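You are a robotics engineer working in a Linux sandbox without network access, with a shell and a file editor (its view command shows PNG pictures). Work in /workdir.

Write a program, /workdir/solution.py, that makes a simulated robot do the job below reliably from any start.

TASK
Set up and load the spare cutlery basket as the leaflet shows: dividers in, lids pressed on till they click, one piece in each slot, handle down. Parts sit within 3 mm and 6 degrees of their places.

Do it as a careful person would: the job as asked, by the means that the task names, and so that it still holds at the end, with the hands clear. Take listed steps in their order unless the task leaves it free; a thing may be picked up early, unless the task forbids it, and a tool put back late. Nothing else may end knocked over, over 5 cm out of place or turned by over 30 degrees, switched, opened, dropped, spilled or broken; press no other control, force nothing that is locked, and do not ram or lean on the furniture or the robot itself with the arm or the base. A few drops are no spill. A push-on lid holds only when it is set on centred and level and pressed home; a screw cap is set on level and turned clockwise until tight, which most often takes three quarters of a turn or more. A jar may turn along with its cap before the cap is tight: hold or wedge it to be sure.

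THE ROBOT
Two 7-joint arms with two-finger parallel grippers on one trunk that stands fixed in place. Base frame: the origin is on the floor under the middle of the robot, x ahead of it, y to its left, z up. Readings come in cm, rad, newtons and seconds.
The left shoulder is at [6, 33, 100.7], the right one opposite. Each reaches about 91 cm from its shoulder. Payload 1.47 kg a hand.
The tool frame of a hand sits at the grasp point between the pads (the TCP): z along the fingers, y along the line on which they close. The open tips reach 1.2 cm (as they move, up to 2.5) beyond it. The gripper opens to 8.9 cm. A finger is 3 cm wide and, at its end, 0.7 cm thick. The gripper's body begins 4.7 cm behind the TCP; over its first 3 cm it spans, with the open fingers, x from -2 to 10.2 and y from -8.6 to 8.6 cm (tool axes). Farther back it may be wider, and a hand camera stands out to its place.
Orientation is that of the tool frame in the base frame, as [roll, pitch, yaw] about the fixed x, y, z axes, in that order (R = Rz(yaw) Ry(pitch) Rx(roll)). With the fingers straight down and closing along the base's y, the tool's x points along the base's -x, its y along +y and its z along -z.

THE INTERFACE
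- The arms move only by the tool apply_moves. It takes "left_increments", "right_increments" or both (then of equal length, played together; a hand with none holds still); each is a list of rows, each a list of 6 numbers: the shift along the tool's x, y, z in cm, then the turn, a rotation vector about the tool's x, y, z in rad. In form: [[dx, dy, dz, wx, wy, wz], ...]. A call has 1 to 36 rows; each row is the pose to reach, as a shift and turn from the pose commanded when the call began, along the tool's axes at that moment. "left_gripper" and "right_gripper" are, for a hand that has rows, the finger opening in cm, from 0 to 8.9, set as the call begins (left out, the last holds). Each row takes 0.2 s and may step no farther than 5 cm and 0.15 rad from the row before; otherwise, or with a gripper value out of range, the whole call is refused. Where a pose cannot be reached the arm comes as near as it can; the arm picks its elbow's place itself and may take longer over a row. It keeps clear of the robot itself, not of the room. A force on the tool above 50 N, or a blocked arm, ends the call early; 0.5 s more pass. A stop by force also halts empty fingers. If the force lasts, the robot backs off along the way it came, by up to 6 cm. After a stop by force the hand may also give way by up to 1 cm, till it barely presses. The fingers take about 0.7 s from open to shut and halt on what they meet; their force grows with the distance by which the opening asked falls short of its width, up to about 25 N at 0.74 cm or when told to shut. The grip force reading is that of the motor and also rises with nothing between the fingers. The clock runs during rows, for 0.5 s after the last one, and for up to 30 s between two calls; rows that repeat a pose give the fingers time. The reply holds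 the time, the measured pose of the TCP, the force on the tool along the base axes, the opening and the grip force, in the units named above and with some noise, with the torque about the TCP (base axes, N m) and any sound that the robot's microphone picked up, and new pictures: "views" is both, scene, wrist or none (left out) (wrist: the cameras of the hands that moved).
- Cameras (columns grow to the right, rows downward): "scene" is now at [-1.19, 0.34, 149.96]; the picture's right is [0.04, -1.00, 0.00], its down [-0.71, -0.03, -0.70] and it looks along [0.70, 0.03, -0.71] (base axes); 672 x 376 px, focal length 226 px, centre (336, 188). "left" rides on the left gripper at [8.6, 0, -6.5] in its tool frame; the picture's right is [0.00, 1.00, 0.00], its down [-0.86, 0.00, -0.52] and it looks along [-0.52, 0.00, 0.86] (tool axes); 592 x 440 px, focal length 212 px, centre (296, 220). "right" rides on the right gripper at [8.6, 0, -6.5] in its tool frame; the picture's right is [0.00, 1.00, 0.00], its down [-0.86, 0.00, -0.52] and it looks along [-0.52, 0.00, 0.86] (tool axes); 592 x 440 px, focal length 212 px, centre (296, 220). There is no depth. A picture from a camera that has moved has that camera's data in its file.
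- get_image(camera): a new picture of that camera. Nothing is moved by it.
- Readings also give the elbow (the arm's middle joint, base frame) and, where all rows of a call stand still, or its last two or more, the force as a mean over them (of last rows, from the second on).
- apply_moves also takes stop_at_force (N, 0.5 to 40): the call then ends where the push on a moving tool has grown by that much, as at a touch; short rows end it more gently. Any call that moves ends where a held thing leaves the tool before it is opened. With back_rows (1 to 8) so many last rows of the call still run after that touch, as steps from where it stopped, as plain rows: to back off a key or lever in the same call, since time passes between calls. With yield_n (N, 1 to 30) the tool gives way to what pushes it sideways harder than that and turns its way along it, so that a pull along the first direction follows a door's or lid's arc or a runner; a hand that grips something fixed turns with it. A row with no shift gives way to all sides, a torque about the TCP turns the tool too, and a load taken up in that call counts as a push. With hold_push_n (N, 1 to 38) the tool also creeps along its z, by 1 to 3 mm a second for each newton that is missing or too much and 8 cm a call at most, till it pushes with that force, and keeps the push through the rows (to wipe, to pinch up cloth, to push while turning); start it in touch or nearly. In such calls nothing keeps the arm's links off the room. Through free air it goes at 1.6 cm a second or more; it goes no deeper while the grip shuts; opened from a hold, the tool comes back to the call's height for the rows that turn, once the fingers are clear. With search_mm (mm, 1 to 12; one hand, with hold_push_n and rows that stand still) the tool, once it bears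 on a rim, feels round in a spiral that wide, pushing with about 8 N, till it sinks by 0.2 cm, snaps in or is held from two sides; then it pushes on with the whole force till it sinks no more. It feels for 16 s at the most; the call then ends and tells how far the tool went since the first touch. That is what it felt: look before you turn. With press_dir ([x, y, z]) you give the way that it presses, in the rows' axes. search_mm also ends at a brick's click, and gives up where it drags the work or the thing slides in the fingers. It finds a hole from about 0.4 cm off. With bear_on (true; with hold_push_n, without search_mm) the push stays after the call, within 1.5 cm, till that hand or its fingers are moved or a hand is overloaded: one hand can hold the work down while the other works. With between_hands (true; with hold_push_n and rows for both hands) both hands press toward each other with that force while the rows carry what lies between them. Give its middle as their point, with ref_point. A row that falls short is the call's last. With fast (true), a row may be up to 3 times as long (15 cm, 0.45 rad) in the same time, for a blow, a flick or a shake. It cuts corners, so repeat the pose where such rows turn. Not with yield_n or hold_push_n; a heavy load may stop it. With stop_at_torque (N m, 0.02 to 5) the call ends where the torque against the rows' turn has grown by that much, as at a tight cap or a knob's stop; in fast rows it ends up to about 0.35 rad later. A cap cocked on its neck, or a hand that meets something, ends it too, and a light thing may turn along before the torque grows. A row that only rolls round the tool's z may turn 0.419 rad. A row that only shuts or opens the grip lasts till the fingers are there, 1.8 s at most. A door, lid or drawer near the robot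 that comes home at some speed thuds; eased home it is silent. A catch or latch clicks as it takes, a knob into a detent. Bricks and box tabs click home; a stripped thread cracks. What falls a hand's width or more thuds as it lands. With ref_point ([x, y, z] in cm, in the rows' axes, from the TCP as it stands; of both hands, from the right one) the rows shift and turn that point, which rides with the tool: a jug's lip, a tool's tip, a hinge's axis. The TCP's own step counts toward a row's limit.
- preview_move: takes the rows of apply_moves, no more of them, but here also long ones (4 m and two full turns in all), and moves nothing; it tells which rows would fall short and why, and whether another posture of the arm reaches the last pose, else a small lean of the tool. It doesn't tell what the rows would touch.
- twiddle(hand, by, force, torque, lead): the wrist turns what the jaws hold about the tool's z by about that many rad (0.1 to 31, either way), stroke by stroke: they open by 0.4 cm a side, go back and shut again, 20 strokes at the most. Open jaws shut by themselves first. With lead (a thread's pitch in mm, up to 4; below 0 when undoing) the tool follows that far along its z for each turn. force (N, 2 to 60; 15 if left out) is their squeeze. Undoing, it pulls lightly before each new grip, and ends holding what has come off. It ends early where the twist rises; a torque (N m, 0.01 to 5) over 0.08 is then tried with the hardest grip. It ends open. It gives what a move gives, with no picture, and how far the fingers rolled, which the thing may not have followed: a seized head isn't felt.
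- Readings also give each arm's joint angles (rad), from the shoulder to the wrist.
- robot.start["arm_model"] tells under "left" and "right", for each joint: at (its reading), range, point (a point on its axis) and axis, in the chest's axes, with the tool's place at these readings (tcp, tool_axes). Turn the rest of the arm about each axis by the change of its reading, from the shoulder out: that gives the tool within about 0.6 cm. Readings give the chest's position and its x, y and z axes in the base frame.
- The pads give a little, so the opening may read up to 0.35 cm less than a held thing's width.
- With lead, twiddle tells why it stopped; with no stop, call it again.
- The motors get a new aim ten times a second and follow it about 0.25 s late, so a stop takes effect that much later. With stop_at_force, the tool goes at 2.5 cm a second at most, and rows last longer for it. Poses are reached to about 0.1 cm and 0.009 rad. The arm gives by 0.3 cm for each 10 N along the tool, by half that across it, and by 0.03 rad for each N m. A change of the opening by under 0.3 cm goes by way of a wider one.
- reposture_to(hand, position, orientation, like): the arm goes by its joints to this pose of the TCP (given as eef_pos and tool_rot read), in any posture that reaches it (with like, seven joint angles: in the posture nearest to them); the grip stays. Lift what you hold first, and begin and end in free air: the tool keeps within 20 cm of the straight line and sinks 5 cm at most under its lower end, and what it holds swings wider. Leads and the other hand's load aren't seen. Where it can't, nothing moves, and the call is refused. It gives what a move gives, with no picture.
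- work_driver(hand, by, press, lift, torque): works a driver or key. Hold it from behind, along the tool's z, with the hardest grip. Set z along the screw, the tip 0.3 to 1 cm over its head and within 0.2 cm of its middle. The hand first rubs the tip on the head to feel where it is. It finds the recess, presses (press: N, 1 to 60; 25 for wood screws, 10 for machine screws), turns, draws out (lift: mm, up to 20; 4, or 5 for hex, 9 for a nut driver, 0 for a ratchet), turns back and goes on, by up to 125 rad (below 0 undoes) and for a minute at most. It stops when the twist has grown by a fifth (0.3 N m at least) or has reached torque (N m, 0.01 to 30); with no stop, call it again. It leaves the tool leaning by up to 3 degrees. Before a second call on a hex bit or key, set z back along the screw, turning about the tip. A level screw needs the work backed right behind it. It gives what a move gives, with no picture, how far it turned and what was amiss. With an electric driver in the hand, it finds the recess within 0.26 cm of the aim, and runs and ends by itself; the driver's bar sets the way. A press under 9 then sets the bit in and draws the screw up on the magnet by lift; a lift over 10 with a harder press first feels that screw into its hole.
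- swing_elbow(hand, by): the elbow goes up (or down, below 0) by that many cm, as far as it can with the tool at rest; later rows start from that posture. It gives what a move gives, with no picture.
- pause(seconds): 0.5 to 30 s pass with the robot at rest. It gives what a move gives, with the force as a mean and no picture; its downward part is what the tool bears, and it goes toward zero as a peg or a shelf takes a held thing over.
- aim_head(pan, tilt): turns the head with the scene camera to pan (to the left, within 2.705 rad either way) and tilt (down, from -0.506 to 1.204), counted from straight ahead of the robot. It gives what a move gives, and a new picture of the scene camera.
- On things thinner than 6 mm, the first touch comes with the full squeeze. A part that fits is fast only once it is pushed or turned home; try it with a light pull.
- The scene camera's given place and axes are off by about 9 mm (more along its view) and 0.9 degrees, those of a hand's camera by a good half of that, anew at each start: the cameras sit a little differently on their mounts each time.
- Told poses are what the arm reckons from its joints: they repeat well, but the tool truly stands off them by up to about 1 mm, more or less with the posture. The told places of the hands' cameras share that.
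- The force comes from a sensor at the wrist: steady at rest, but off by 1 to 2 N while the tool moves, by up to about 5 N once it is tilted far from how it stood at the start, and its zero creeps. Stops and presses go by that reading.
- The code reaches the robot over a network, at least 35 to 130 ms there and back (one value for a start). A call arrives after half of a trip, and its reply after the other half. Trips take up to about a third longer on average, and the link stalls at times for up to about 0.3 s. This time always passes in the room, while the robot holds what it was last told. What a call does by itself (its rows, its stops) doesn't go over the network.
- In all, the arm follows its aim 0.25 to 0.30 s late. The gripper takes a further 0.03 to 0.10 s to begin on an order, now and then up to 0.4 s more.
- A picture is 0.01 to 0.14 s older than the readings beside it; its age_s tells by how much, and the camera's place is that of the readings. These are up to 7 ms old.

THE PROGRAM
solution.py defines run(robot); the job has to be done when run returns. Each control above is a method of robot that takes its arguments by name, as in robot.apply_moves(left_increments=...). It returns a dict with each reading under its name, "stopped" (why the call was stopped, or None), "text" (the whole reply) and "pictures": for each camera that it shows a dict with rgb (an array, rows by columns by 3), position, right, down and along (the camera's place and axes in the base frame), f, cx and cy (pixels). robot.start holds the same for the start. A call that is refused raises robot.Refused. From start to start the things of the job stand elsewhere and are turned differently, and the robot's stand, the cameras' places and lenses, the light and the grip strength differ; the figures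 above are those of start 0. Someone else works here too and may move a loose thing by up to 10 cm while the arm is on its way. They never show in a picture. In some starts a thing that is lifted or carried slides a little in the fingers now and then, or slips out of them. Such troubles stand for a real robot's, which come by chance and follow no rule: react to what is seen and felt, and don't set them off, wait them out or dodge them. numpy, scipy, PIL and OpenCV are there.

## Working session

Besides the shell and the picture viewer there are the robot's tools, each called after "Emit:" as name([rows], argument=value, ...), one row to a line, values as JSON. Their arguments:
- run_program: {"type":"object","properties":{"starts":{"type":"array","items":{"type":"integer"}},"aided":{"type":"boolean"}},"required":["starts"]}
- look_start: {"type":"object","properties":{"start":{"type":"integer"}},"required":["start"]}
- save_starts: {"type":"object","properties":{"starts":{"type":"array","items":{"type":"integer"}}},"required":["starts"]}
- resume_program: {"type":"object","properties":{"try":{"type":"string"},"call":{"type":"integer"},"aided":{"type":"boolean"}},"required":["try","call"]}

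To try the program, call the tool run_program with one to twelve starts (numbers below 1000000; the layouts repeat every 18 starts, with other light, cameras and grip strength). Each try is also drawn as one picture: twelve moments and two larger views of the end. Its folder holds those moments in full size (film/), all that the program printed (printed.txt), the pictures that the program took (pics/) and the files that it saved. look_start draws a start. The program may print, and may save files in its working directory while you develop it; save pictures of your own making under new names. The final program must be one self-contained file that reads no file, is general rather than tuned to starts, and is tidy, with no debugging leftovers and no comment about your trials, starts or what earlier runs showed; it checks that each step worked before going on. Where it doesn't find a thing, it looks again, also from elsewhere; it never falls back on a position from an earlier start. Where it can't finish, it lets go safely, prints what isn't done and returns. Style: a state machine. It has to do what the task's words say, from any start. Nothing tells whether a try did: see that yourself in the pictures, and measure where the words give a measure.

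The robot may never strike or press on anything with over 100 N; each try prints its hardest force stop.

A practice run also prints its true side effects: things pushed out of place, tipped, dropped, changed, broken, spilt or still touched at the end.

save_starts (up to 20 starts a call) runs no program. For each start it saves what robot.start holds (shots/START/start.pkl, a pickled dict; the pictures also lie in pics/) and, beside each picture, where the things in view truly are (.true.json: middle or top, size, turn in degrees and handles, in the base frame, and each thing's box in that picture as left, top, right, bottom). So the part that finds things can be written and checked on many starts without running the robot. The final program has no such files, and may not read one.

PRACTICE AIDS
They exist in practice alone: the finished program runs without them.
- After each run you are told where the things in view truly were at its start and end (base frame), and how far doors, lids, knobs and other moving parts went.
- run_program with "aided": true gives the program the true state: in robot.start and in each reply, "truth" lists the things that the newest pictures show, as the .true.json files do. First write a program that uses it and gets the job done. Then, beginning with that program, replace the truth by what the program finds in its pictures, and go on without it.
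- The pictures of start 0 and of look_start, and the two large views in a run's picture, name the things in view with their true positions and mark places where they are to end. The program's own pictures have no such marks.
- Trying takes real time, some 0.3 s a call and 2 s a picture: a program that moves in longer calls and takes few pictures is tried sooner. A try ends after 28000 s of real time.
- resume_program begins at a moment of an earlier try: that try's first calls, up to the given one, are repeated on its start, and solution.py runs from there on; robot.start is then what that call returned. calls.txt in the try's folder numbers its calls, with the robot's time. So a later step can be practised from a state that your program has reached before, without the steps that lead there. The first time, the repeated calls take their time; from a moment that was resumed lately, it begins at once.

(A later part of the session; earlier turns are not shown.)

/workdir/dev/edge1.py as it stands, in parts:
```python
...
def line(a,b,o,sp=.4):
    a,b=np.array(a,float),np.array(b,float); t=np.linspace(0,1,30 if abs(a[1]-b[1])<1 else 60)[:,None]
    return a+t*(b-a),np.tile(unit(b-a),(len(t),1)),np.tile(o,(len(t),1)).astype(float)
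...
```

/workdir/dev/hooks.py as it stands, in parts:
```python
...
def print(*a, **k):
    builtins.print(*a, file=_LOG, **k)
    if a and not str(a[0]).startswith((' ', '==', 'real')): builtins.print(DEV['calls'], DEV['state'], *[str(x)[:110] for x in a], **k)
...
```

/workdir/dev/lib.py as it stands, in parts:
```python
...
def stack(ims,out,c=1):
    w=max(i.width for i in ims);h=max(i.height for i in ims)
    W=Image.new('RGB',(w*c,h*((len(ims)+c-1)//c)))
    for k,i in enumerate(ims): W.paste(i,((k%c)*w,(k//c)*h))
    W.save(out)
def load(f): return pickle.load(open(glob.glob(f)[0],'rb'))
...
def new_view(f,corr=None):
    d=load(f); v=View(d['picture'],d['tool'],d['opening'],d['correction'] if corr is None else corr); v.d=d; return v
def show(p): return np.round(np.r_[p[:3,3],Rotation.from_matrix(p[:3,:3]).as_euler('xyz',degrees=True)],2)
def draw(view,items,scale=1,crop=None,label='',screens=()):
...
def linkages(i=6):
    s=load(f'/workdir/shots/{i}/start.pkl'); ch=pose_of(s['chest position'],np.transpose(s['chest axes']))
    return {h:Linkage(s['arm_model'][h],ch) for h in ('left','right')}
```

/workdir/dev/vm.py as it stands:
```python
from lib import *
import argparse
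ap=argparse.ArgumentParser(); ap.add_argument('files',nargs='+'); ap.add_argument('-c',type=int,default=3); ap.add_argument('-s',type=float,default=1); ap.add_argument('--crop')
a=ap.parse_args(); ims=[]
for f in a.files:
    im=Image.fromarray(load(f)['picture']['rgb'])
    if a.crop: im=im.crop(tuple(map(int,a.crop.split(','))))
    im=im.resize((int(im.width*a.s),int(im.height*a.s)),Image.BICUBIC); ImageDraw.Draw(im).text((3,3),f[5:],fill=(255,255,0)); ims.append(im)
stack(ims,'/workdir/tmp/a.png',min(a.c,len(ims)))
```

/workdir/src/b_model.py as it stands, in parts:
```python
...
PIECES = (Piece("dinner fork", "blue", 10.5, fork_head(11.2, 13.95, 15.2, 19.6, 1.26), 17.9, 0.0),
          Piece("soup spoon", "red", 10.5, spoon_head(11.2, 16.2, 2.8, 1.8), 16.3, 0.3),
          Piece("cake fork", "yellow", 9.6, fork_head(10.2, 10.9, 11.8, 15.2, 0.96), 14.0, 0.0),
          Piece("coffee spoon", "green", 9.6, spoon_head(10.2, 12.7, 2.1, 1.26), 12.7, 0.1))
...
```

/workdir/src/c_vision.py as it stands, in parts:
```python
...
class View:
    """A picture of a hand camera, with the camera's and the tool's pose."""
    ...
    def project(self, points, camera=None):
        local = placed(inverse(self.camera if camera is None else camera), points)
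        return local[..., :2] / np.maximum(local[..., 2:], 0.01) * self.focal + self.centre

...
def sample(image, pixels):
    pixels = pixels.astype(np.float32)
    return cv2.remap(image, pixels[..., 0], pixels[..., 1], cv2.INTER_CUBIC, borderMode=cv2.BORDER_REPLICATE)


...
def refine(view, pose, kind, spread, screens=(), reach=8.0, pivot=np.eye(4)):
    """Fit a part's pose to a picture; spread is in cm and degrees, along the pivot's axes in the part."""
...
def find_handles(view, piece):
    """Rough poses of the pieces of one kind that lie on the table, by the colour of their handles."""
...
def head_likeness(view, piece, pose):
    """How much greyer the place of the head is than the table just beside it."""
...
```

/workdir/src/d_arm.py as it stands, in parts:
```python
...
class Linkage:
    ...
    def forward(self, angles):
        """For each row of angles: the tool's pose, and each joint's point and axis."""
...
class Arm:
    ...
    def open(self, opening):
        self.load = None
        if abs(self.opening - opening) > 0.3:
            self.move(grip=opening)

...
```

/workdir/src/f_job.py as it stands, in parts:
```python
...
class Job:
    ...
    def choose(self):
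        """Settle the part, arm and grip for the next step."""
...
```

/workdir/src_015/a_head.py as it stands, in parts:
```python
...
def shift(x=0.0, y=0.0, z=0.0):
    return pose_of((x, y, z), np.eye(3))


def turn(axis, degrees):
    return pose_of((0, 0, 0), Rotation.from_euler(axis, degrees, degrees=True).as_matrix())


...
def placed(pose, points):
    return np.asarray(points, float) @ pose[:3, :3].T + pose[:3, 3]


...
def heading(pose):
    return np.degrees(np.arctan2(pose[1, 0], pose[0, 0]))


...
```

View /workdir/tmp/a.png

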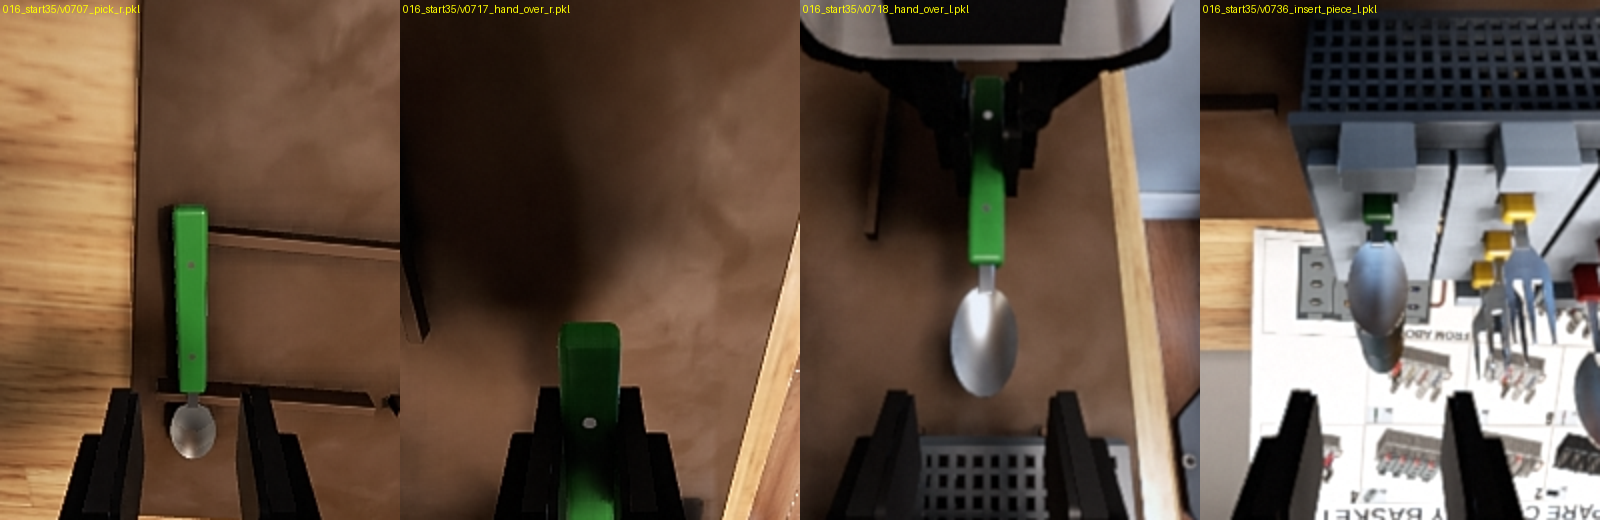

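```bash
cd /workdir && python3 dev/vm.py $(ls runs/017_start39/v00*calibrate_l.pkl | head -4) runs/017_start39/v0110* runs/017_start38/v0049*.pkl -c 3 -s 0.9
```

```text
(no output)
```

View /workdir/tmp/a.png

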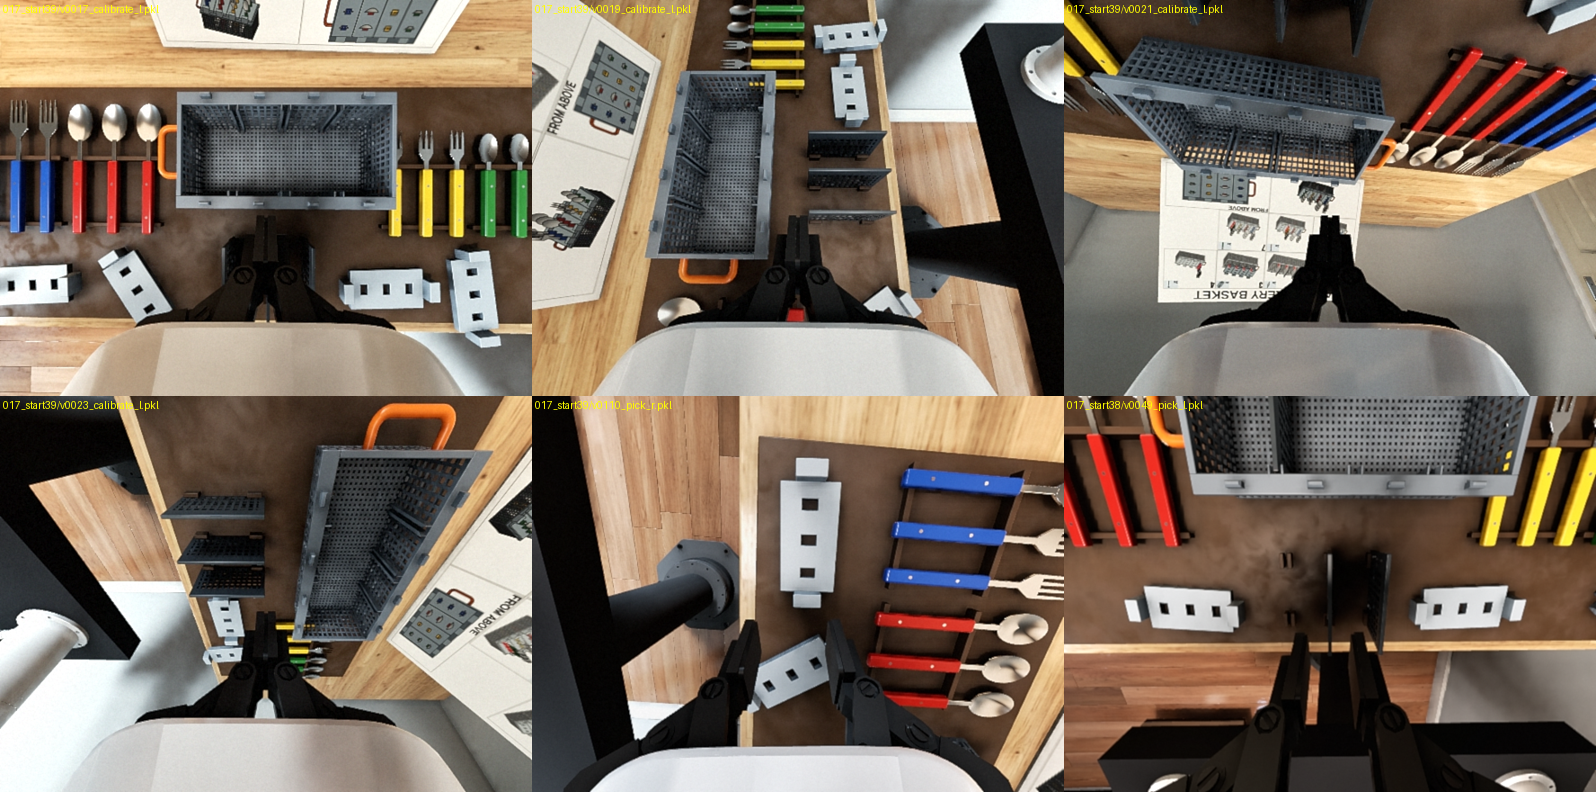

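```bash
cd /workdir && awk '/== pick dinner fork 1/{n++} n==2||n==6' runs/017_start46/log.txt | grep -v "loose" | awk '/== pick/{k=0} k++<14' | sed 's/ q \[[^]]*\]//' | cut -c1-170 | head -30; echo; grep -A12 "== pick dinner fork 3" runs/017_start46/log.txt | head -14 | sed 's/ q \[[^]]*\]//' | cut -c1-170; echo; grep -A42 "== insert_piece coffee spoon 2 (call 575" runs/017_start40/log.txt | grep -v "    T " | sed 's/ q \[[^]]*\]//' | cut -c1-150; python3 dev/vm.py runs/017_start46/v024[0-5]_pick* runs/017_start46/v042[0-3]_pick* runs/017_start40/v058[0-3]_insert* -c 3 -s 0.9
```

```text
== pick dinner fork 1 (call 238, cpu 57, real 622)
  239 t444 l app 1 [39.03, 19.87, 96.78] F [0.2, 0.5, -0.2] w 2.8
  240 t446 l rep  [44.64, 23.37, 93.51] F [0.3, 0.6, 0.0] w 2.8
  241 t447 l rep  [50.17, 26.87, 90.27] F [-0.1, 0.0, -0.1] w 2.8
  242 t449 l rep  [55.71, 30.39, 87.01] F [0.3, 0.2, -0.1] w 2.8
  look v0243_pick_l.pkl
     T dinner fork [62.0, 30.6, 76.2] -90.0 90 [75.8, 76.7]
     T dinner fork [63.3, 26.6, 76.2] -90.0 90 [75.8, 76.7]
     T dinner fork [63.3, 22.2, 76.2] -90.0 90 [75.8, 76.7]
     fit dinner fork share 0.82 moved [0.66 0.04 0.5 ] [-0.   -0.6  -0.93] at [52.39 30.49 76.75] [  0.    -0.6  179.96]
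     fit dinner fork share 0.80 moved [ 0.27 -0.16  0.1 ] [ 0.15  0.24 -0.73] at [54.08 22.19 76.29] [  0.15   0.24 179.44]
     fit dinner fork share 0.77 moved [ 0.77 -0.17  0.47] [-0.43  0.61 -0.12] at [53.54 26.64 76.62] [ -0.43   0.61 179.98]
     fit dinner fork share 0.82 moved [-0.64  0.05  0.51] [ 0.01  0.59 -1.11] at [61.49 30.49 76.65] [-0.    0.59 -0.04]
     match moved [ 0.6  0.  -0.4] [ 0.  0. -0.]
== pick dinner fork 1 (call 334, cpu 85, real 823)
  335 t626 l app 1 [39.02, 19.89, 96.76] F [0.4, 0.5, -0.3] w 2.8
  336 t628 l rep  [56.02, 26.45, 87.06] F [0.3, 0.5, -0.3] w 2.8
  look v0337_pick_l.pkl
     T dinner fork [62.0, 30.6, 76.2] -90.0 90 [75.8, 76.7]
     T dinner fork [63.3, 26.6, 76.2] -90.0 90 [75.8, 76.7]
     T dinner fork [63.3, 22.2, 76.2] -90.0 90 [75.8, 76.7]
     fit dinner fork share 0.45 moved [-0.11 -0.03 -0.25] [ 0.02 -0.32 -0.88] at [54.2  26.59 75.97] [  0.02  -0.31 179.03]
     fit dinner fork share 0.40 moved [ 0.84  0.02 -0.13] [ 0.07 -0.1  -0.31] at [54.18 22.04 76.08] [  0.07  -0.1  179.69]
     fit dinner fork share 0.45 moved [ 0.19  0.05 -0.25] [-0.02  0.31 -1.15] at [63.3  26.43 75.92] [-0.02  0.31 -0.97]
     match moved [-0.15 -0.    0.2 ] [-0.  0.  0.]
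     fit dinner fork share 0.62 moved [ 0.13 -0.   -0.03] [-0.   -0.   -0.17] at [63.28 26.41 76.14] [-0.   -0.   -1.14]
  338 t630 l app 4 [56.09, 26.49, 81.04] F [0.3, 0.7, -0.2] w 2.8
  339 t632 l app 9 [56.17, 26.56, 78.08] F [0.4, 0.5, -0.1] w 2.8
== pick dinner fork 2 (call 366, cpu 90, real 892)
  367 t685 r rep  [34.9, -44.29, 105.32] F [0.2, 0.3, -0.7] w 3.52

== pick dinner fork 3 (call 416, cpu 102, real 995)
  417 t780 l app 1 [39.01, 19.9, 96.78] F [0.4, 0.9, -0.6] w 2.8
  418 t782 l rep  [44.63, 23.39, 93.44] F [0.6, 0.8, -0.5] w 2.8
  419 t784 l rep  [50.18, 26.89, 90.28] F [0.2, 0.6, -0.2] w 2.8
  420 t785 l rep  [55.78, 30.46, 87.01] F [0.6, 0.7, -0.3] w 2.8
  look v0421_pick_l.pkl
     T dinner fork [62.0, 30.6, 76.2] -90.0 90 [75.8, 76.7]
     fit dinner fork share 0.79 moved [0.79 0.04 0.51] [ 0.02 -0.2  -0.81] at [52.28 30.51 76.73] [  0.02  -0.2  179.96]
     fit dinner fork share 0.81 moved [-0.77  0.06  0.53] [-0.03  0.19 -1.12] at [61.36 30.5  76.71] [-0.03  0.19 -0.04]
     match moved [ 0.75  0.   -0.4 ] [ 0.  0. -0.]
     fit dinner fork share 0.68 moved [-0.07 -0.02 -0.01] [-0.    0.   -0.13] at [62.05 30.48 76.32] [-0.    0.   -0.17]
  422 t787 l app 3 [55.6, 30.5, 81.07] F [0.4, 0.8, -0.4] w 2.8
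  423 t789 l app 9 [55.67, 30.55, 78.62] F [0.5, 0.6, -0.2] w 2.8 stopped in row 8 (left hand): the force on the tool changed by as much as was asked; the commanded pose 
--

== insert_piece coffee spoon 2 (call 575, cpu 104, real 1367)
  576 t1101 l rep  [34.93, 44.29, 105.3] F [0.1, -0.1, 0.3] w 2.79
  577 t1103 r app 3 [62.95, -22.62, 87.53] F [0.1, 2.0, -0.3] w 2.44
  578 t1106 r rep  [65.14, -18.69, 104.95] F [0.9, 1.1, -1.1] w 2.44
  579 t1107 r app 4 [65.24, -18.84, 100.19] F [1.2, -0.3, 0.6] w 2.44
  look v0580_insert_piece_r.pkl
     HELD coffee spoon truth - model [-0.18  0.3  -0.39] truth -86.0 16 model [ 145.3   -72.77 -144.74]
     match moved [-0.45  0.    0.  ] [ 0.  2. -0.]
     fit coffee spoon share 0.98 moved [-0.    0.2  -0.01] [-0.   -0.56  0.35] at [ 67.27 -17.56  94.06] [ 143.44  -74.15 -142.8 ]
     twist 2.8
     fit Assembly share 0.61 moved [-1.19  0.34 -0.24] [ 0.02 -0.04  0.55] at [78.28 -7.01 74.56] [ 0.02 -0.04  0.39]
  581 t1110 r app 7 [74.63, -18.19, 98.51] F [1.6, 0.8, -0.6] w 2.44
  look v0582_insert_piece_r.pkl
     HELD coffee spoon truth - model [ 0.13 -0.29  0.36] truth -86.0 17 model [ 144.45  -72.79 -142.39]
     match moved [0.3 0.  0. ] [ 0. -2.  0.]
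     fit coffee spoon share 0.91 moved [-0.   -0.16 -0.  ] [0.   0.28 0.71] at [ 76.87 -17.07  92.72] [ 149.24  -71.74 -147.44]
     twist 0.2
     fit lid share 0.59 moved [ 0.28 -0.34  0.  ] [ 0.    0.   -0.12] at [ 78.64 -16.4   82.7 ] [0.   0.   0.27]
  583 t1114 r app 22 [75.11, -18.5, 96.61] F [1.2, 0.9, 0.7] w 2.44 stopped in row 15 (right hand): the force on the tool changed by as much as was as
  584 t1118 r app 15 [77.64, -16.77, 97.12] F [1.0, 0.6, 1.5] w 2.44 stopped in row 13 (right hand): the force on the tool changed by as much as was a
  585 t1119 r app 5 [77.55, -16.78, 99.11] F [1.1, 0.3, -0.3] w 2.44
  586 t1121 r app 4 [74.89, -18.6, 98.53] F [1.0, 0.8, -0.1] w 2.44
  look v0587_insert_piece_r.pkl
     HELD coffee spoon truth - model [-0.22  0.03  0.15] truth -86.0 16 model [ 145.79  -73.13 -143.83]
     match moved [0.15 0.   0.  ] [-0.  1.  0.]
     fit coffee spoon share 0.95 moved [-0.   -0.01 -0.01] [-0.    0.1  -0.57] at [ 77.   -17.42  92.67] [ 142.07  -73.68 -139.96]
     twist -1.2
     fit lid share 0.53 moved [ 0.28 -0.32  0.  ] [-0.    0.   -0.22] at [ 78.64 -16.38  82.7 ] [-0.    0.    0.17]
  588 t1125 r app 22 [74.93, -18.39, 96.58] F [1.5, 1.4, 0.5] w 2.44 stopped in row 15 (right hand): the force on the tool changed by as much as was a
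  589 t1129 r app 15 [77.41, -16.71, 97.11] F [0.5, 0.6, 2.8] w 2.44 stopped in row 13 (right hand): the force on the tool changed by as much as was a
  590 t1131 r app 5 [77.39, -16.86, 98.98] F [0.7, 0.3, -0.9] w 2.44
  591 t1132 r app 5 [74.7, -18.51, 98.47] F [1.1, 1.2, -0.4] w 2.44
  look v0592_insert_piece_r.pkl
     HELD coffee spoon truth - model [-0.23 -0.06  0.17] truth -86.0 17 model [ 144.68  -72.77 -143.53]
     match moved [0.15 0.   0.  ] [-0.  1. -0.]
     fit coffee spoon share 0.91 moved [-0.   -0.03 -0.01] [ 0.   -0.66 -0.11] at [ 77.07 -17.39  92.66] [ 143.74  -72.98 -142.55]
```

View /workdir/tmp/a.png

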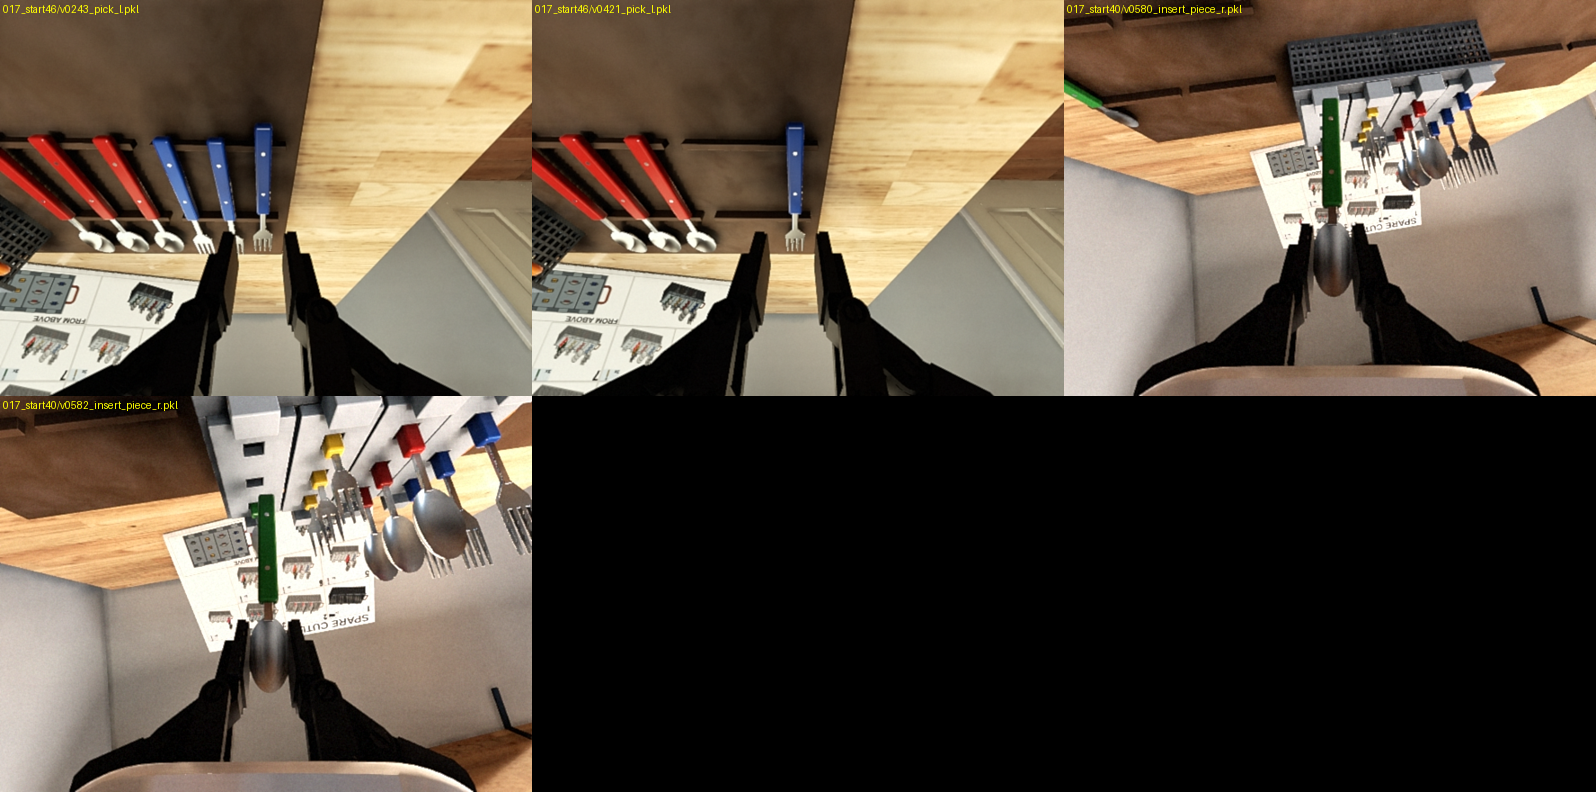

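```bash
cd /workdir && cat > dev/slips.py <<'E'
import sys,re,glob
for d in sorted(glob.glob(f'/workdir/runs/{sys.argv[1]}*')):
    L=open(max(glob.glob(d+'/printed.txt')+glob.glob(d+'/log.txt'),key=lambda f:len(open(f).read()))).read().split('\n')
    w={'l':0,'r':0}; tc={}; state=''; n=0
    for l in L:
        if l.startswith('=='): state=l[3:].split(' (')[0]
        m=re.match(r'  (\d+) t(\d+) (\w) (\w+) (\d*) ?\[([^]]*)\].* w ([\d.]+)',l)
        if m:
            h=m.group(3); x=float(m.group(7)); p=[float(v) for v in m.group(6).split(',')]
            if m.group(5)=='1' and 0.2<x<w[h]-0.5: tc[h]=(int(m.group(2)),p,int(m.group(1))); n+=1
            w[h]=x; last=(h,int(m.group(2)),p,int(m.group(1)))
        if 'slipped out' in l and not l.startswith(' '):
            h,t,p,c=last; t0,p0,c0=tc[h]
            print(d[14:],state,'call',c,'calls since grip',c-c0,'s',t-t0,'moved',[round(a-b,1) for a,b in zip(p,p0)],'grip no',n)
E
python3 dev/slips.py '01[4-7]'; ls runs/017_start36/v01[0-2]*search* runs/017_start44/v00[5-6]*; python3 dev/vm.py runs/017_start36/v0104_search* runs/017_start36/v011[0-9]_search* runs/017_start44/v0054* runs/017_start44/v006*pick* -c 3 -s 0.9
```

```text
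015_start21 set_lid lid 2 call 108 calls since grip 2 s 4 moved [-0.1, 0.1, 11.1] grip no 5
015_start22 insert_piece dinner fork 1 call 195 calls since grip 4 s 8 moved [0.0, 0.0, 10.1] grip no 10
015_start24 pick dinner fork 1 call 174 calls since grip 1 s 2 moved [-0.1, 0.1, 5.8] grip no 8
016_start26 pick lid 3 call 152 calls since grip 1 s 2 moved [-0.0, 0.0, 6.0] grip no 6
016_start35 pick divider 3 call 72 calls since grip 1 s 2 moved [-0.1, 0.1, 6.0] grip no 3
016_start35 hand_over coffee spoon 3 call 658 calls since grip 2 s 6 moved [-0.0, -0.1, 5.9] grip no 42
016_start35 hand_over coffee spoon 3 call 686 calls since grip 2 s 7 moved [-7.8, 0.1, 21.2] grip no 43
017_start36 pick divider 1 call 37 calls since grip 1 s 2 moved [-0.0, -0.0, 6.0] grip no 1
017_start36 pick divider 3 call 92 calls since grip 1 s 2 moved [0.1, -0.1, 6.0] grip no 4
017_start41 set_lid lid 2 call 129 calls since grip 2 s 3 moved [-0.1, -0.1, 5.8] grip no 5
017_start41 pick lid 3 call 181 calls since grip 1 s 2 moved [-0.1, 0.1, 6.0] grip no 7
017_start42 hand_over cake fork 2 call 401 calls since grip 2 s 6 moved [-0.9, 9.2, 4.4] grip no 24
017_start44 insert_divider divider 1 call 42 calls since grip 4 s 5 moved [15.4, -1.1, 9.9] grip no 1
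017_start45 pick divider 1 call 37 calls since grip 1 s 2 moved [0.1, -0.1, 6.0] grip no 1
017_start46 set_lid lid 2 call 111 calls since grip 3 s 7 moved [8.3, -6.7, 15.8] grip no 5
017_start46 pick dinner fork 1 call 222 calls since grip 1 s 2 moved [0.0, -0.0, 6.1] grip no 9
017_start46 insert_piece coffee spoon 2 call 778 calls since grip 5 s 9 moved [-5.8, -4.4, 6.7] grip no 33
017_start47 hand_over coffee spoon 1 call 514 calls since grip 2 s 4 moved [-0.2, 13.5, 6.6] grip no 29
runs/017_start36/v0102_search_r.pkl
runs/017_start36/v0104_search_r.pkl
runs/017_start36/v0107_search_l.pkl
runs/017_start36/v0109_search_l.pkl
runs/017_start36/v0112_search_r.pkl
runs/017_start36/v0114_search_r.pkl
runs/017_start36/v0116_search_r.pkl
runs/017_start36/v0118_search_r.pkl
runs/017_start36/v0121_search_l.pkl
runs/017_start44/v0052_search_r.pkl
runs/017_start44/v0054_search_r.pkl
runs/017_start44/v0057_search_l.pkl
runs/017_start44/v0061_pick_r.pkl
runs/017_start44/v0069_find_basket_r.pkl
```

```bash
cd /workdir && ls runs/016_start35/v00[7-9]* runs/016_start35/v01[0-2]* | tr '\n' ' '; python3 dev/vm.py runs/017_start36/v0104_search* runs/017_start36/v0114_search* runs/017_start44/v0054* runs/017_start44/v0061*pick* $(ls runs/016_start35/v0*search*.pkl | sed -n '5p;8p') -c 3 -s 1.5 --crop 130,40,470,330
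```

```text
runs/016_start35/v0078_find_basket_l.pkl runs/016_start35/v0084_inspect_r.pkl runs/016_start35/v0090_pick_l.pkl runs/016_start35/v0097_set_lid_l.pkl runs/016_start35/v0102_press_lid_l.pkl runs/016_start35/v0107_press_lid_l.pkl runs/016_start35/v0111_pick_l.pkl runs/016_start35/v0119_set_lid_l.pkl runs/016_start35/v0124_press_lid_l.pkl runs/016_start35/v0129_press_lid_l.pkl 
```

View /workdir/tmp/a.png

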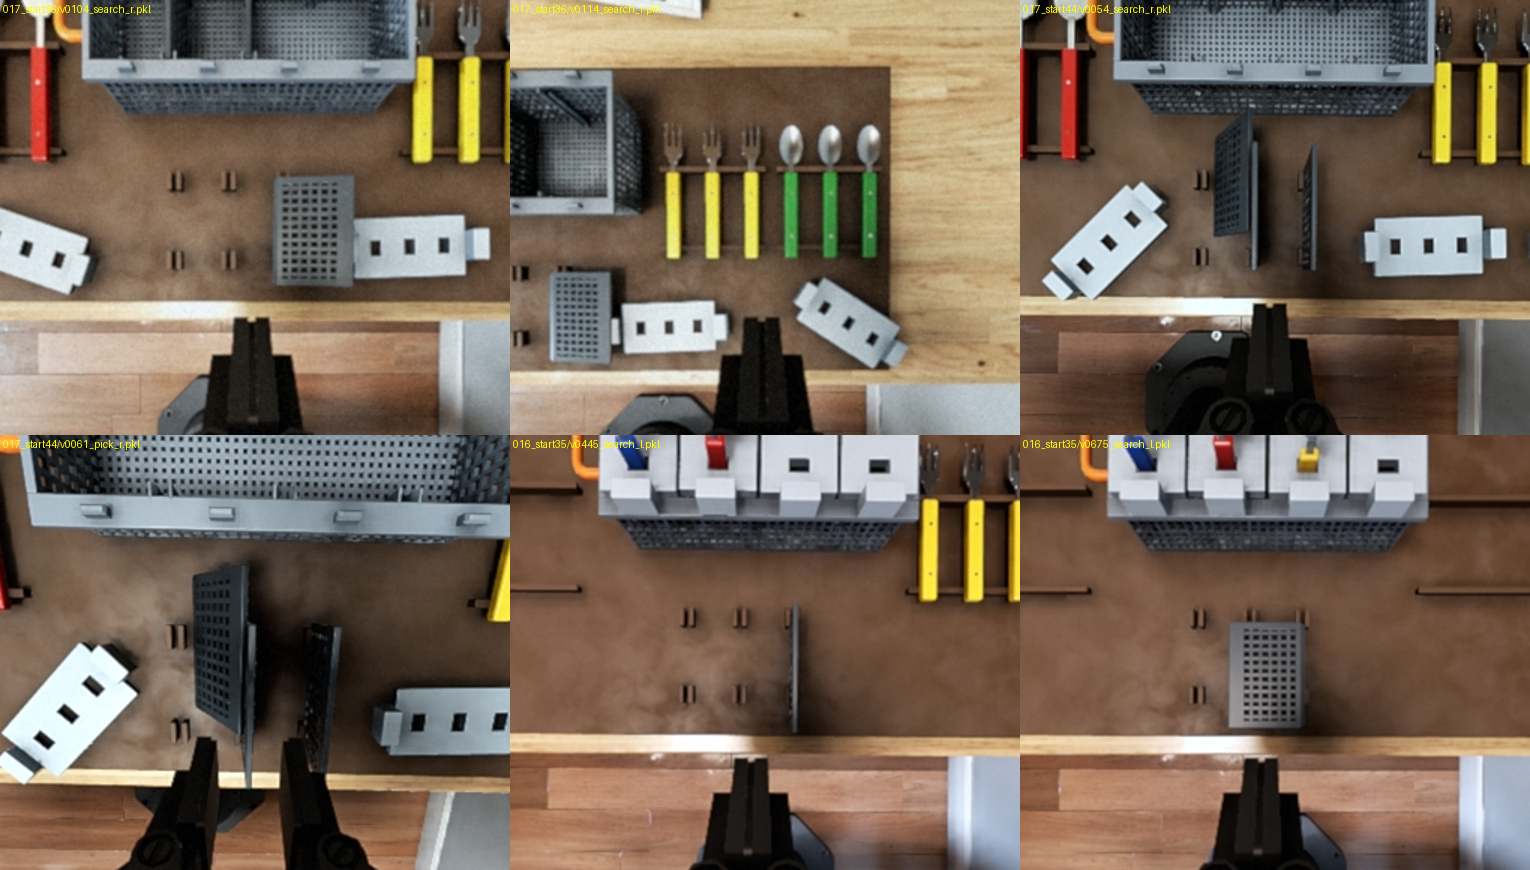

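```bash
cd /workdir/dev && export OMP_NUM_THREADS=1 && cat > t8.py <<'E'
from lib import *
import re
L=linkages()
print(L['right'].points, L['right'].axes)
for d in sorted(glob.glob('/workdir/runs/017*')):
    qs={'l':[],'r':[]}
    for l in open(d+'/log.txt'):
        m=re.match(r'  (\d+) t(\d+) (\w) .* q \[([^]]*)\]',l)
        if m: qs[m.group(3)].append([float(x) for x in m.group(4).split(',')])
    out=[]
    for h in ('left','right'):
        _,P,_=L[h].forward(np.array(qs[h[0]])); y=np.abs(P[:,3:,1]); i=y.max(1).argmax()
        out+= [h,np.round(y.max(0),0),np.round(np.percentile(y.max(1),90))]
    print(d[-2:],*out)
_,P,_=L['right'].forward(np.array([[-1.2,0.6,1.1,1.8,-0.4,1.4,-2.5]])); print(P)
s=load('/workdir/runs/017_start41/state_0222*')['readings']; print(s['right_elbow'],s['right_joint angles'],L['right'].forward(np.array([s['right_joint angles']]))[1])
for i in range(18):
    s=load(f'/workdir/shots/{i}/start.pkl'); print(i,s['left_elbow'],s['right_elbow'],s['left_eef_pos'],s['right_eef_pos'])
E
python3 t8.py
```

```text
[[  5.993 -32.988 100.7  ]
 [  5.993 -32.988 100.7  ]
 [  4.478 -44.798 127.47 ]
 [  8.877 -42.286 128.83 ]
 [ 37.249 -21.695 126.71 ]
 [ 37.249 -21.695 126.71 ]
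 [ 43.027 -16.823 116.98 ]] [[ 0.     0.     1.   ]
 [-0.992  0.127  0.   ]
 [-0.052 -0.403  0.914]
 [-0.542  0.779  0.313]
 [ 0.737  0.621 -0.268]
 [-0.644  0.765  0.   ]
 [-0.003 -0.003 -1.   ]]
36 left [33. 45. 45. 47.] 46.0 right [36. 53. 53. 58.] 46.0
37 left [40. 44. 44. 46.] 45.0 right [39. 46. 46. 46.] 42.0
38 left [40. 45. 45. 47.] 45.0 right [43. 44. 44. 46.] 45.0
39 left [47. 45. 45. 47.] 47.0 right [43. 45. 45. 47.] 46.0
40 left [36. 45. 45. 47.] 44.0 right [43. 54. 54. 59.] 46.0
41 left [42. 60. 60. 63.] 46.0 right [49. 49. 49. 48.] 49.0
42 left [55. 47. 47. 49.] 46.0 right [42. 58. 58. 63.] 46.0
43 left [43. 54. 54. 58.] 46.0 right [47. 64. 64. 65.] 46.0
44 left [40. 44. 44. 46.] 46.0 right [47. 47. 47. 50.] 47.0
45 left [33. 45. 45. 47.] 43.0 right [34. 49. 49. 54.] 48.0
46 left [45. 49. 49. 49.] 46.0 right [52. 59. 59. 66.] 48.0
47 left [43. 45. 45. 47.] 46.0 right [49. 56. 56. 59.] 49.0
[[[  5.993 -32.988 100.7  ]
  [  5.993 -32.988 100.7  ]
  [ 11.998 -48.407 124.878]
  [ 17.067 -48.544 123.536]
  [ 50.955 -49.323 114.346]
  [ 50.955 -49.323 114.346]
  [ 55.437 -47.244 103.059]]]
[17.6, -49.29, 122.69] [-1.182, 0.637, 1.065, 1.826, -0.358, 1.358, -2.545] [[[  5.993 -32.988 100.7  ]
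  [  5.993 -32.988 100.7  ]
  [ 12.61  -49.113 124.25 ]
  [ 17.631 -49.266 122.739]
  [ 50.969 -49.635 111.699]
  [ 50.969 -49.635 111.699]
  [ 55.312 -46.896 100.499]]]
0 [4.91, 30.29, 130.3] [9.4, -41.7, 129.0] [34.49, 61.16, 106.73] [43.48, -15.93, 105.51]
1 [7.19, 50.81, 124.49] [7.51, -34.42, 130.41] [39.84, 23.63, 104.12] [44.4, -12.97, 103.29]
2 [1.71, 18.98, 126.61] [6.6, -32.11, 130.39] [42.05, 32.94, 102.1] [38.92, -4.4, 108.28]
3 [4.08, 37.51, 130.11] [3.5, -40.91, 129.33] [37.36, 11.76, 111.95] [36.43, -14.28, 108.99]
4 [4.89, 30.3, 130.3] [5.0, -30.6, 130.3] [34.65, 60.97, 106.67] [35.93, -59.63, 101.33]
5 [5.4, 54.4, 121.38] [4.09, -36.39, 130.2] [39.4, 30.66, 105.4] [37.75, -10.35, 108.93]
6 [2.6, 37.28, 130.0] [8.9, -42.31, 128.82] [41.65, 20.14, 107.86] [43.01, -16.86, 101.99]
7 [3.2, 37.08, 130.11] [4.41, -39.0, 129.81] [42.03, 19.38, 103.86] [37.21, -12.36, 111.17]
8 [5.09, 35.48, 130.3] [5.82, -48.9, 125.91] [38.15, 8.73, 109.45] [39.56, -24.0, 108.76]
9 [-0.1, 39.2, 129.21] [9.5, -41.68, 129.01] [39.67, 23.75, 105.84] [43.53, -15.89, 105.15]
10 [3.99, 37.7, 130.0] [9.9, -51.2, 123.91] [37.32, 11.93, 112.07] [43.38, -26.26, 107.01]
11 [3.3, 42.3, 128.78] [6.81, -47.81, 126.5] [36.01, 15.32, 108.47] [40.71, -22.08, 104.44]
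12 [8.41, 47.5, 126.61] [7.6, -33.6, 130.39] [41.46, 20.55, 103.74] [44.53, -12.58, 101.78]
13 [7.59, 50.92, 124.51] [4.29, -36.21, 130.2] [39.47, 24.14, 108.33] [37.86, -10.13, 109.19]
14 [7.11, 53.01, 122.69] [5.7, -33.09, 130.51] [37.83, 26.67, 110.15] [38.59, -6.7, 111.7]
15 [1.59, 38.18, 129.69] [4.9, -30.39, 130.31] [40.97, 21.6, 104.46] [35.7, -59.88, 108.25]
16 [7.7, 49.51, 125.48] [4.2, -38.0, 130.0] [40.48, 22.41, 103.93] [37.32, -11.87, 111.58]
17 [0.01, 38.89, 129.3] [9.81, -39.8, 129.41] [39.52, 24.06, 110.45] [44.0, -14.25, 106.1]
```

```bash
cd /workdir/dev && export OMP_NUM_THREADS=1 && cat > t9.py <<'E'
from lib import *
# floor-level rectified views from the scene camera, for the walls
ims=[]
for i,Y0 in ((2,4.5),(17,4.5),(8,-15.5)):
    p=load(f'/workdir/shots/{i}/start.pkl')['pictures']['scene']
    v=View(p,np.eye(4),0,np.eye(4))
    xs,ys=np.arange(200,-20,-.6),np.arange(220,-130,-.6)
    P=np.stack([*np.meshgrid(xs,ys,indexing='ij'),np.zeros((len(xs),len(ys)))],-1)
    im=Image.fromarray(np.clip(sample(v.rgb,v.project(P)),0,255).astype(np.uint8)); dr=ImageDraw.Draw(im)
    for y in range(-120,221,20): u=(220-y)/.6; dr.line([u,0,u,8],fill=(255,0,0)); dr.text((u,10),str(y),fill=(255,0,0))
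    for x in range(0,201,20): u=(200-x)/.6; dr.text((0,u),str(x),fill=(255,0,0))
    ims.append(im)
v=new_view('/workdir/runs/016_start35/v0675_search_l.pkl')
for t in v.d['truth']:
    if 'div' in t['name']: print(t)
v=new_view('/workdir/runs/017_start39/v0019*'); print([t['centre'] for t in v.d['truth'] if 'div' in t['name']])
stack(ims,'/workdir/tmp/a.png',3)
E
python3 t9.py
```

```text
{'name': 'basket divider', 'centre': [79.5, 8.7, 78.8], 'size': [0.4, 10.2, 7.3], 'yaw': -90.0, 'tilt': 0, 'foot_top_z': [75.2, 82.5]}
{'name': 'basket divider', 'centre': [79.5, 2.8, 78.8], 'size': [0.4, 10.2, 7.3], 'yaw': -90.0, 'tilt': 0, 'foot_top_z': [75.2, 82.5]}
{'name': 'basket divider', 'centre': [61.1, 2.8, 76.4], 'size': [0.4, 10.2, 7.3], 'yaw': 123.0, 'tilt': 90, 'foot_top_z': [76.2, 76.6]}
[[48.0, -5.3, 78.4], [48.0, -10.5, 78.4], [48.0, -15.7, 78.4]]
```

View /workdir/tmp/a.png

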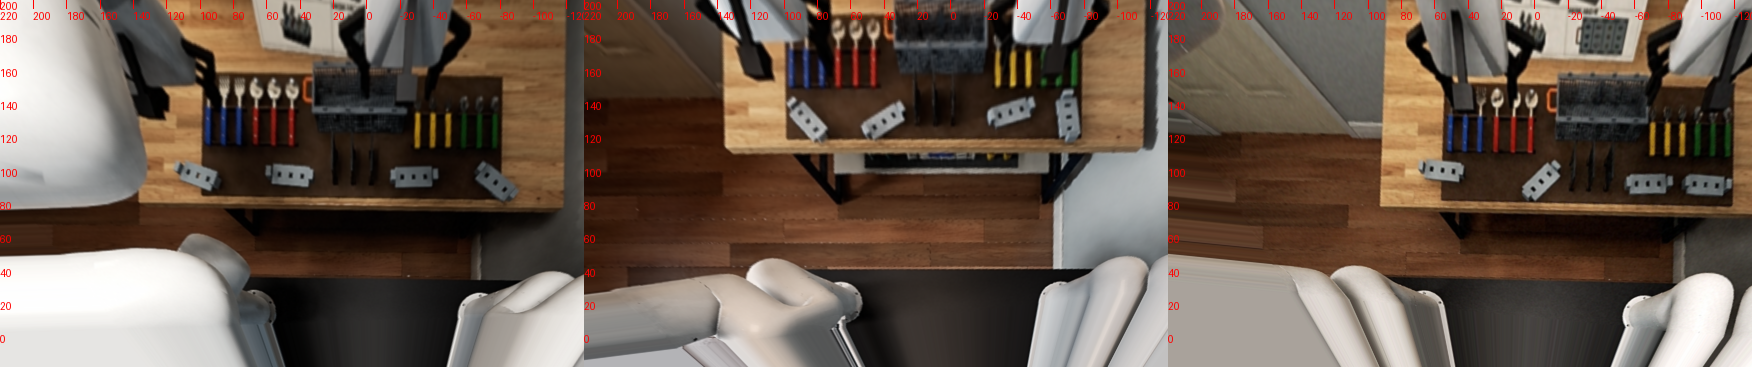

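```bash
cd /workdir/dev && export OMP_NUM_THREADS=1 && cat > t9.py <<'E'
from lib import *
ims=[]
def rect(v,pose,y):
    xs,zs=np.arange(-6,6,.025),np.arange(8.3,-1,-.025)
    X,Z=np.meshgrid(xs,zs); P=np.stack([X,0*X+y,Z],-1)
    img=sample(np.asarray(v.d['picture']['rgb'],np.float32),v.project(placed(pose,P))); img=img*200/np.percentile(img,90)
    im=Image.fromarray(np.clip(img,0,255).astype(np.uint8)); dr=ImageDraw.Draw(im)
    for x in range(-5,6): u=(x+6)/.025; dr.line([u,0,u,8],fill=(255,0,0)); dr.text((u,10),str(x),fill=(255,0,0))
    for z in range(0,8): u=(8.3-z)/.025; dr.line([0,u,8,u],fill=(255,0,0)); dr.text((10,u),str(z),fill=(255,0,0))
    return im
v=new_view('/workdir/runs/016_start35/v0675_search_l.pkl')
ims.append(rect(v,shift(60.95,2.8,76.4)@turn('x',-90)@shift(z=-3.65),-.2))
for f in sorted(glob.glob('/workdir/runs/017_start44/v*inspect*')+glob.glob('/workdir/runs/017_start44/v*pick*'))[1:3]: print(f,[ (t['centre'],t['yaw'],t['tilt'],t['foot_top_z']) for t in load(f)['truth'] if 'div' in t['name']])
print([ (t['centre'],t['yaw'],t['tilt'],t['foot_top_z']) for t in load('/workdir/runs/017_start36/v0104*')['truth'] if 'div' in t['name']])
for s in (37,45):
    d=load(f'/workdir/runs/017_start{s}/state_00[23]*choose.pkl'); c=[a['correction'][1] for a in d['arms']]
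    f=sorted(glob.glob(f'/workdir/runs/017_start{s}/v00*calibrate_l.pkl'))[3]; v=new_view(f,c[0])
    p=[x[2] for x in d['bench']['loose'][1] if x[1]=='divider'][0]
    ims.append(rect(v,p,.2))
stack(ims,'/workdir/tmp/a.png',3)
E
python3 t9.py
```

```text
/workdir/runs/017_start44/v0061_pick_r.pkl [([51.2, -13.5, 77.9], -90.0, 33, [74.8, 81.1]), ([48.0, -15.7, 78.4], -90.0, 4, [74.8, 82.1]), ([48.0, -20.7, 78.4], -90.0, 0, [74.8, 82.1])]
/workdir/runs/017_start44/v0083_pick_r.pkl [([51.3, -14.4, 78.3], -90.0, 19, [74.8, 81.8]), ([48.0, -15.7, 78.4], -90.0, 5, [74.8, 82.1]), ([48.0, -20.7, 78.4], -90.0, 0, [74.8, 82.1])]
[([79.3, -1.4, 78.8], -90.0, 0, [75.2, 82.5]), ([79.3, -7.4, 78.8], -90.0, 0, [75.2, 82.5]), ([61.9, -13.4, 76.8], -90.0, 82, [76.1, 77.5])]
```

View /workdir/tmp/a.png

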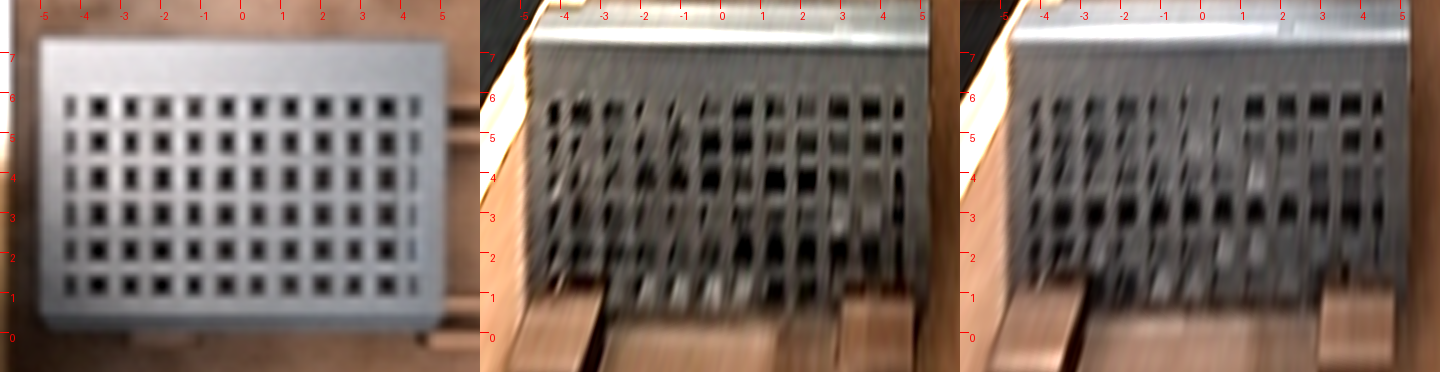

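```bash
cd /workdir/dev && export OMP_NUM_THREADS=1 && for s in 37 38 47 46; do echo $s; awk '/== search/{n++} n==1' ../runs/017_start$s/log.txt | grep "loose" | grep -v "lid\|divider" | awk '{gsub(/\]/,""); if ($NF>20||$NF<-20) print}'; done; grep "loose dinner" ../runs/017_start46/log.txt | tail -12
cat > t10.py <<'E'
from lib import *
v=new_view('/workdir/runs/017_start38/v0049*')
for p in (shift(47.95,4.59,74.77),shift(47.92,-.59,74.8)):
    print(sample(v.rgb,v.project(placed(p,[(x,0,7.3) for x in (-4.5,-2.2,-1.2,1.2,2.2,4.5)]))[None])[0].round())
ims=[]
for s in (37,38,47):
    for f in sorted(glob.glob(f'/workdir/runs/017_start{s}/v00[23]*search*'))[:3]:
        v=new_view(f); k=PIECES[2]
        for p in find_handles(v,k):
            p=refine(v,p,k,(1,1,.06,.2,.3,5),(),5.,shift(k.handle/2)).pose; q=p@shift(k.handle)@turn('z',180)
            if abs(heading(p))>90: p,q=q,p
            a,b=head_likeness(v,k,p),head_likeness(v,k,q); print(s,f[-18:],show(p)[:2],'%.3f %.3f'%(a,b))
            if a<b: ims.append(draw(v,[(p,k),(p,k.head)]))
stack(ims,'/workdir/tmp/a.png',3)
E
python3 t10.py
```

```text
37
     loose cake fork [  68.07  -18.77   76.2    -0.     -0.   -179.54
38
     loose cake fork [  63.19  -13.78   76.18   -0.     -0.07 -179.84
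47
     loose cake fork [ 63.11 -28.98  76.2   -0.    -0.   179.76
46
     loose cake fork [ 63.06 -28.76  76.2   -0.    -0.   179.99
     loose dinner fork [52.3  30.41 76.19  0.    0.04  0.96]
     loose dinner fork [53.3  26.46 76.19  0.01  0.    0.05]
     loose dinner fork [53.26 22.11 76.19  0.01 -0.   -0.56]
     loose dinner fork [52.34 30.37 76.19  0.    0.04  1.21]
     loose dinner fork [53.36 26.44 76.19  0.01  0.    0.2 ]
     loose dinner fork [53.34 22.09 76.19  0.01 -0.   -0.44]
     loose dinner fork [52.24 30.35 76.19  0.    0.05  0.83]
     loose dinner fork [53.31 26.44 76.19  0.01  0.    0.18]
     loose dinner fork [53.3  22.08 76.19  0.01  0.   -0.67]
     loose dinner fork [52.34 30.36 76.19  0.    0.03  1.08]
     loose dinner fork [52.36 30.36 76.19  0.    0.03  1.45]
     loose dinner fork [52.33 30.35 76.19  0.    0.04  0.92]
[[ 34.  22.  12.]
 [ 22.  20.  18.]
 [ 24.  24.  23.]
 [ 20.  20.  19.]
 [ 26.  26.  25.]
 [142. 136. 131.]]
[[54. 50. 48.]
 [48. 46. 44.]
 [46. 44. 42.]
 [34. 32. 30.]
 [28. 26. 25.]
 [78. 77. 75.]]
37 v0027_search_r.pkl [ 58.46 -18.83] -0.110 -0.001
37 v0027_search_r.pkl [ 58.5  -23.21] 0.159 0.001
37 v0027_search_r.pkl [ 58.48 -27.61] 0.255 0.009
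37 v0029_search_r.pkl [ 58.45 -18.75] 0.270 0.004
37 v0029_search_r.pkl [ 58.45 -23.12] 0.171 -0.009
37 v0029_search_r.pkl [ 58.5  -27.54] 0.132 -0.010
38 v0026_search_l.pkl [ 53.58 -13.79] -0.103 -0.001
38 v0026_search_l.pkl [ 53.58 -18.18] 0.187 -0.002
38 v0026_search_l.pkl [ 53.6  -22.61] 0.261 0.009
38 v0029_search_r.pkl [ 53.53 -13.78] 0.265 0.007
38 v0029_search_r.pkl [ 53.53 -18.17] 0.249 -0.007
38 v0029_search_r.pkl [ 53.54 -22.52] 0.143 -0.008
47 v0028_search_r.pkl [ 53.5  -28.92] -0.109 -0.000
47 v0028_search_r.pkl [ 53.48 -33.3 ] 0.235 -0.005
47 v0028_search_r.pkl [ 53.49 -37.75] 0.291 0.015
47 v0030_search_r.pkl [ 53.52 -28.66] 0.270 0.004
47 v0030_search_r.pkl [ 53.56 -33.07] 0.218 -0.007
47 v0030_search_r.pkl [ 53.57 -37.44] 0.171 -0.006
```

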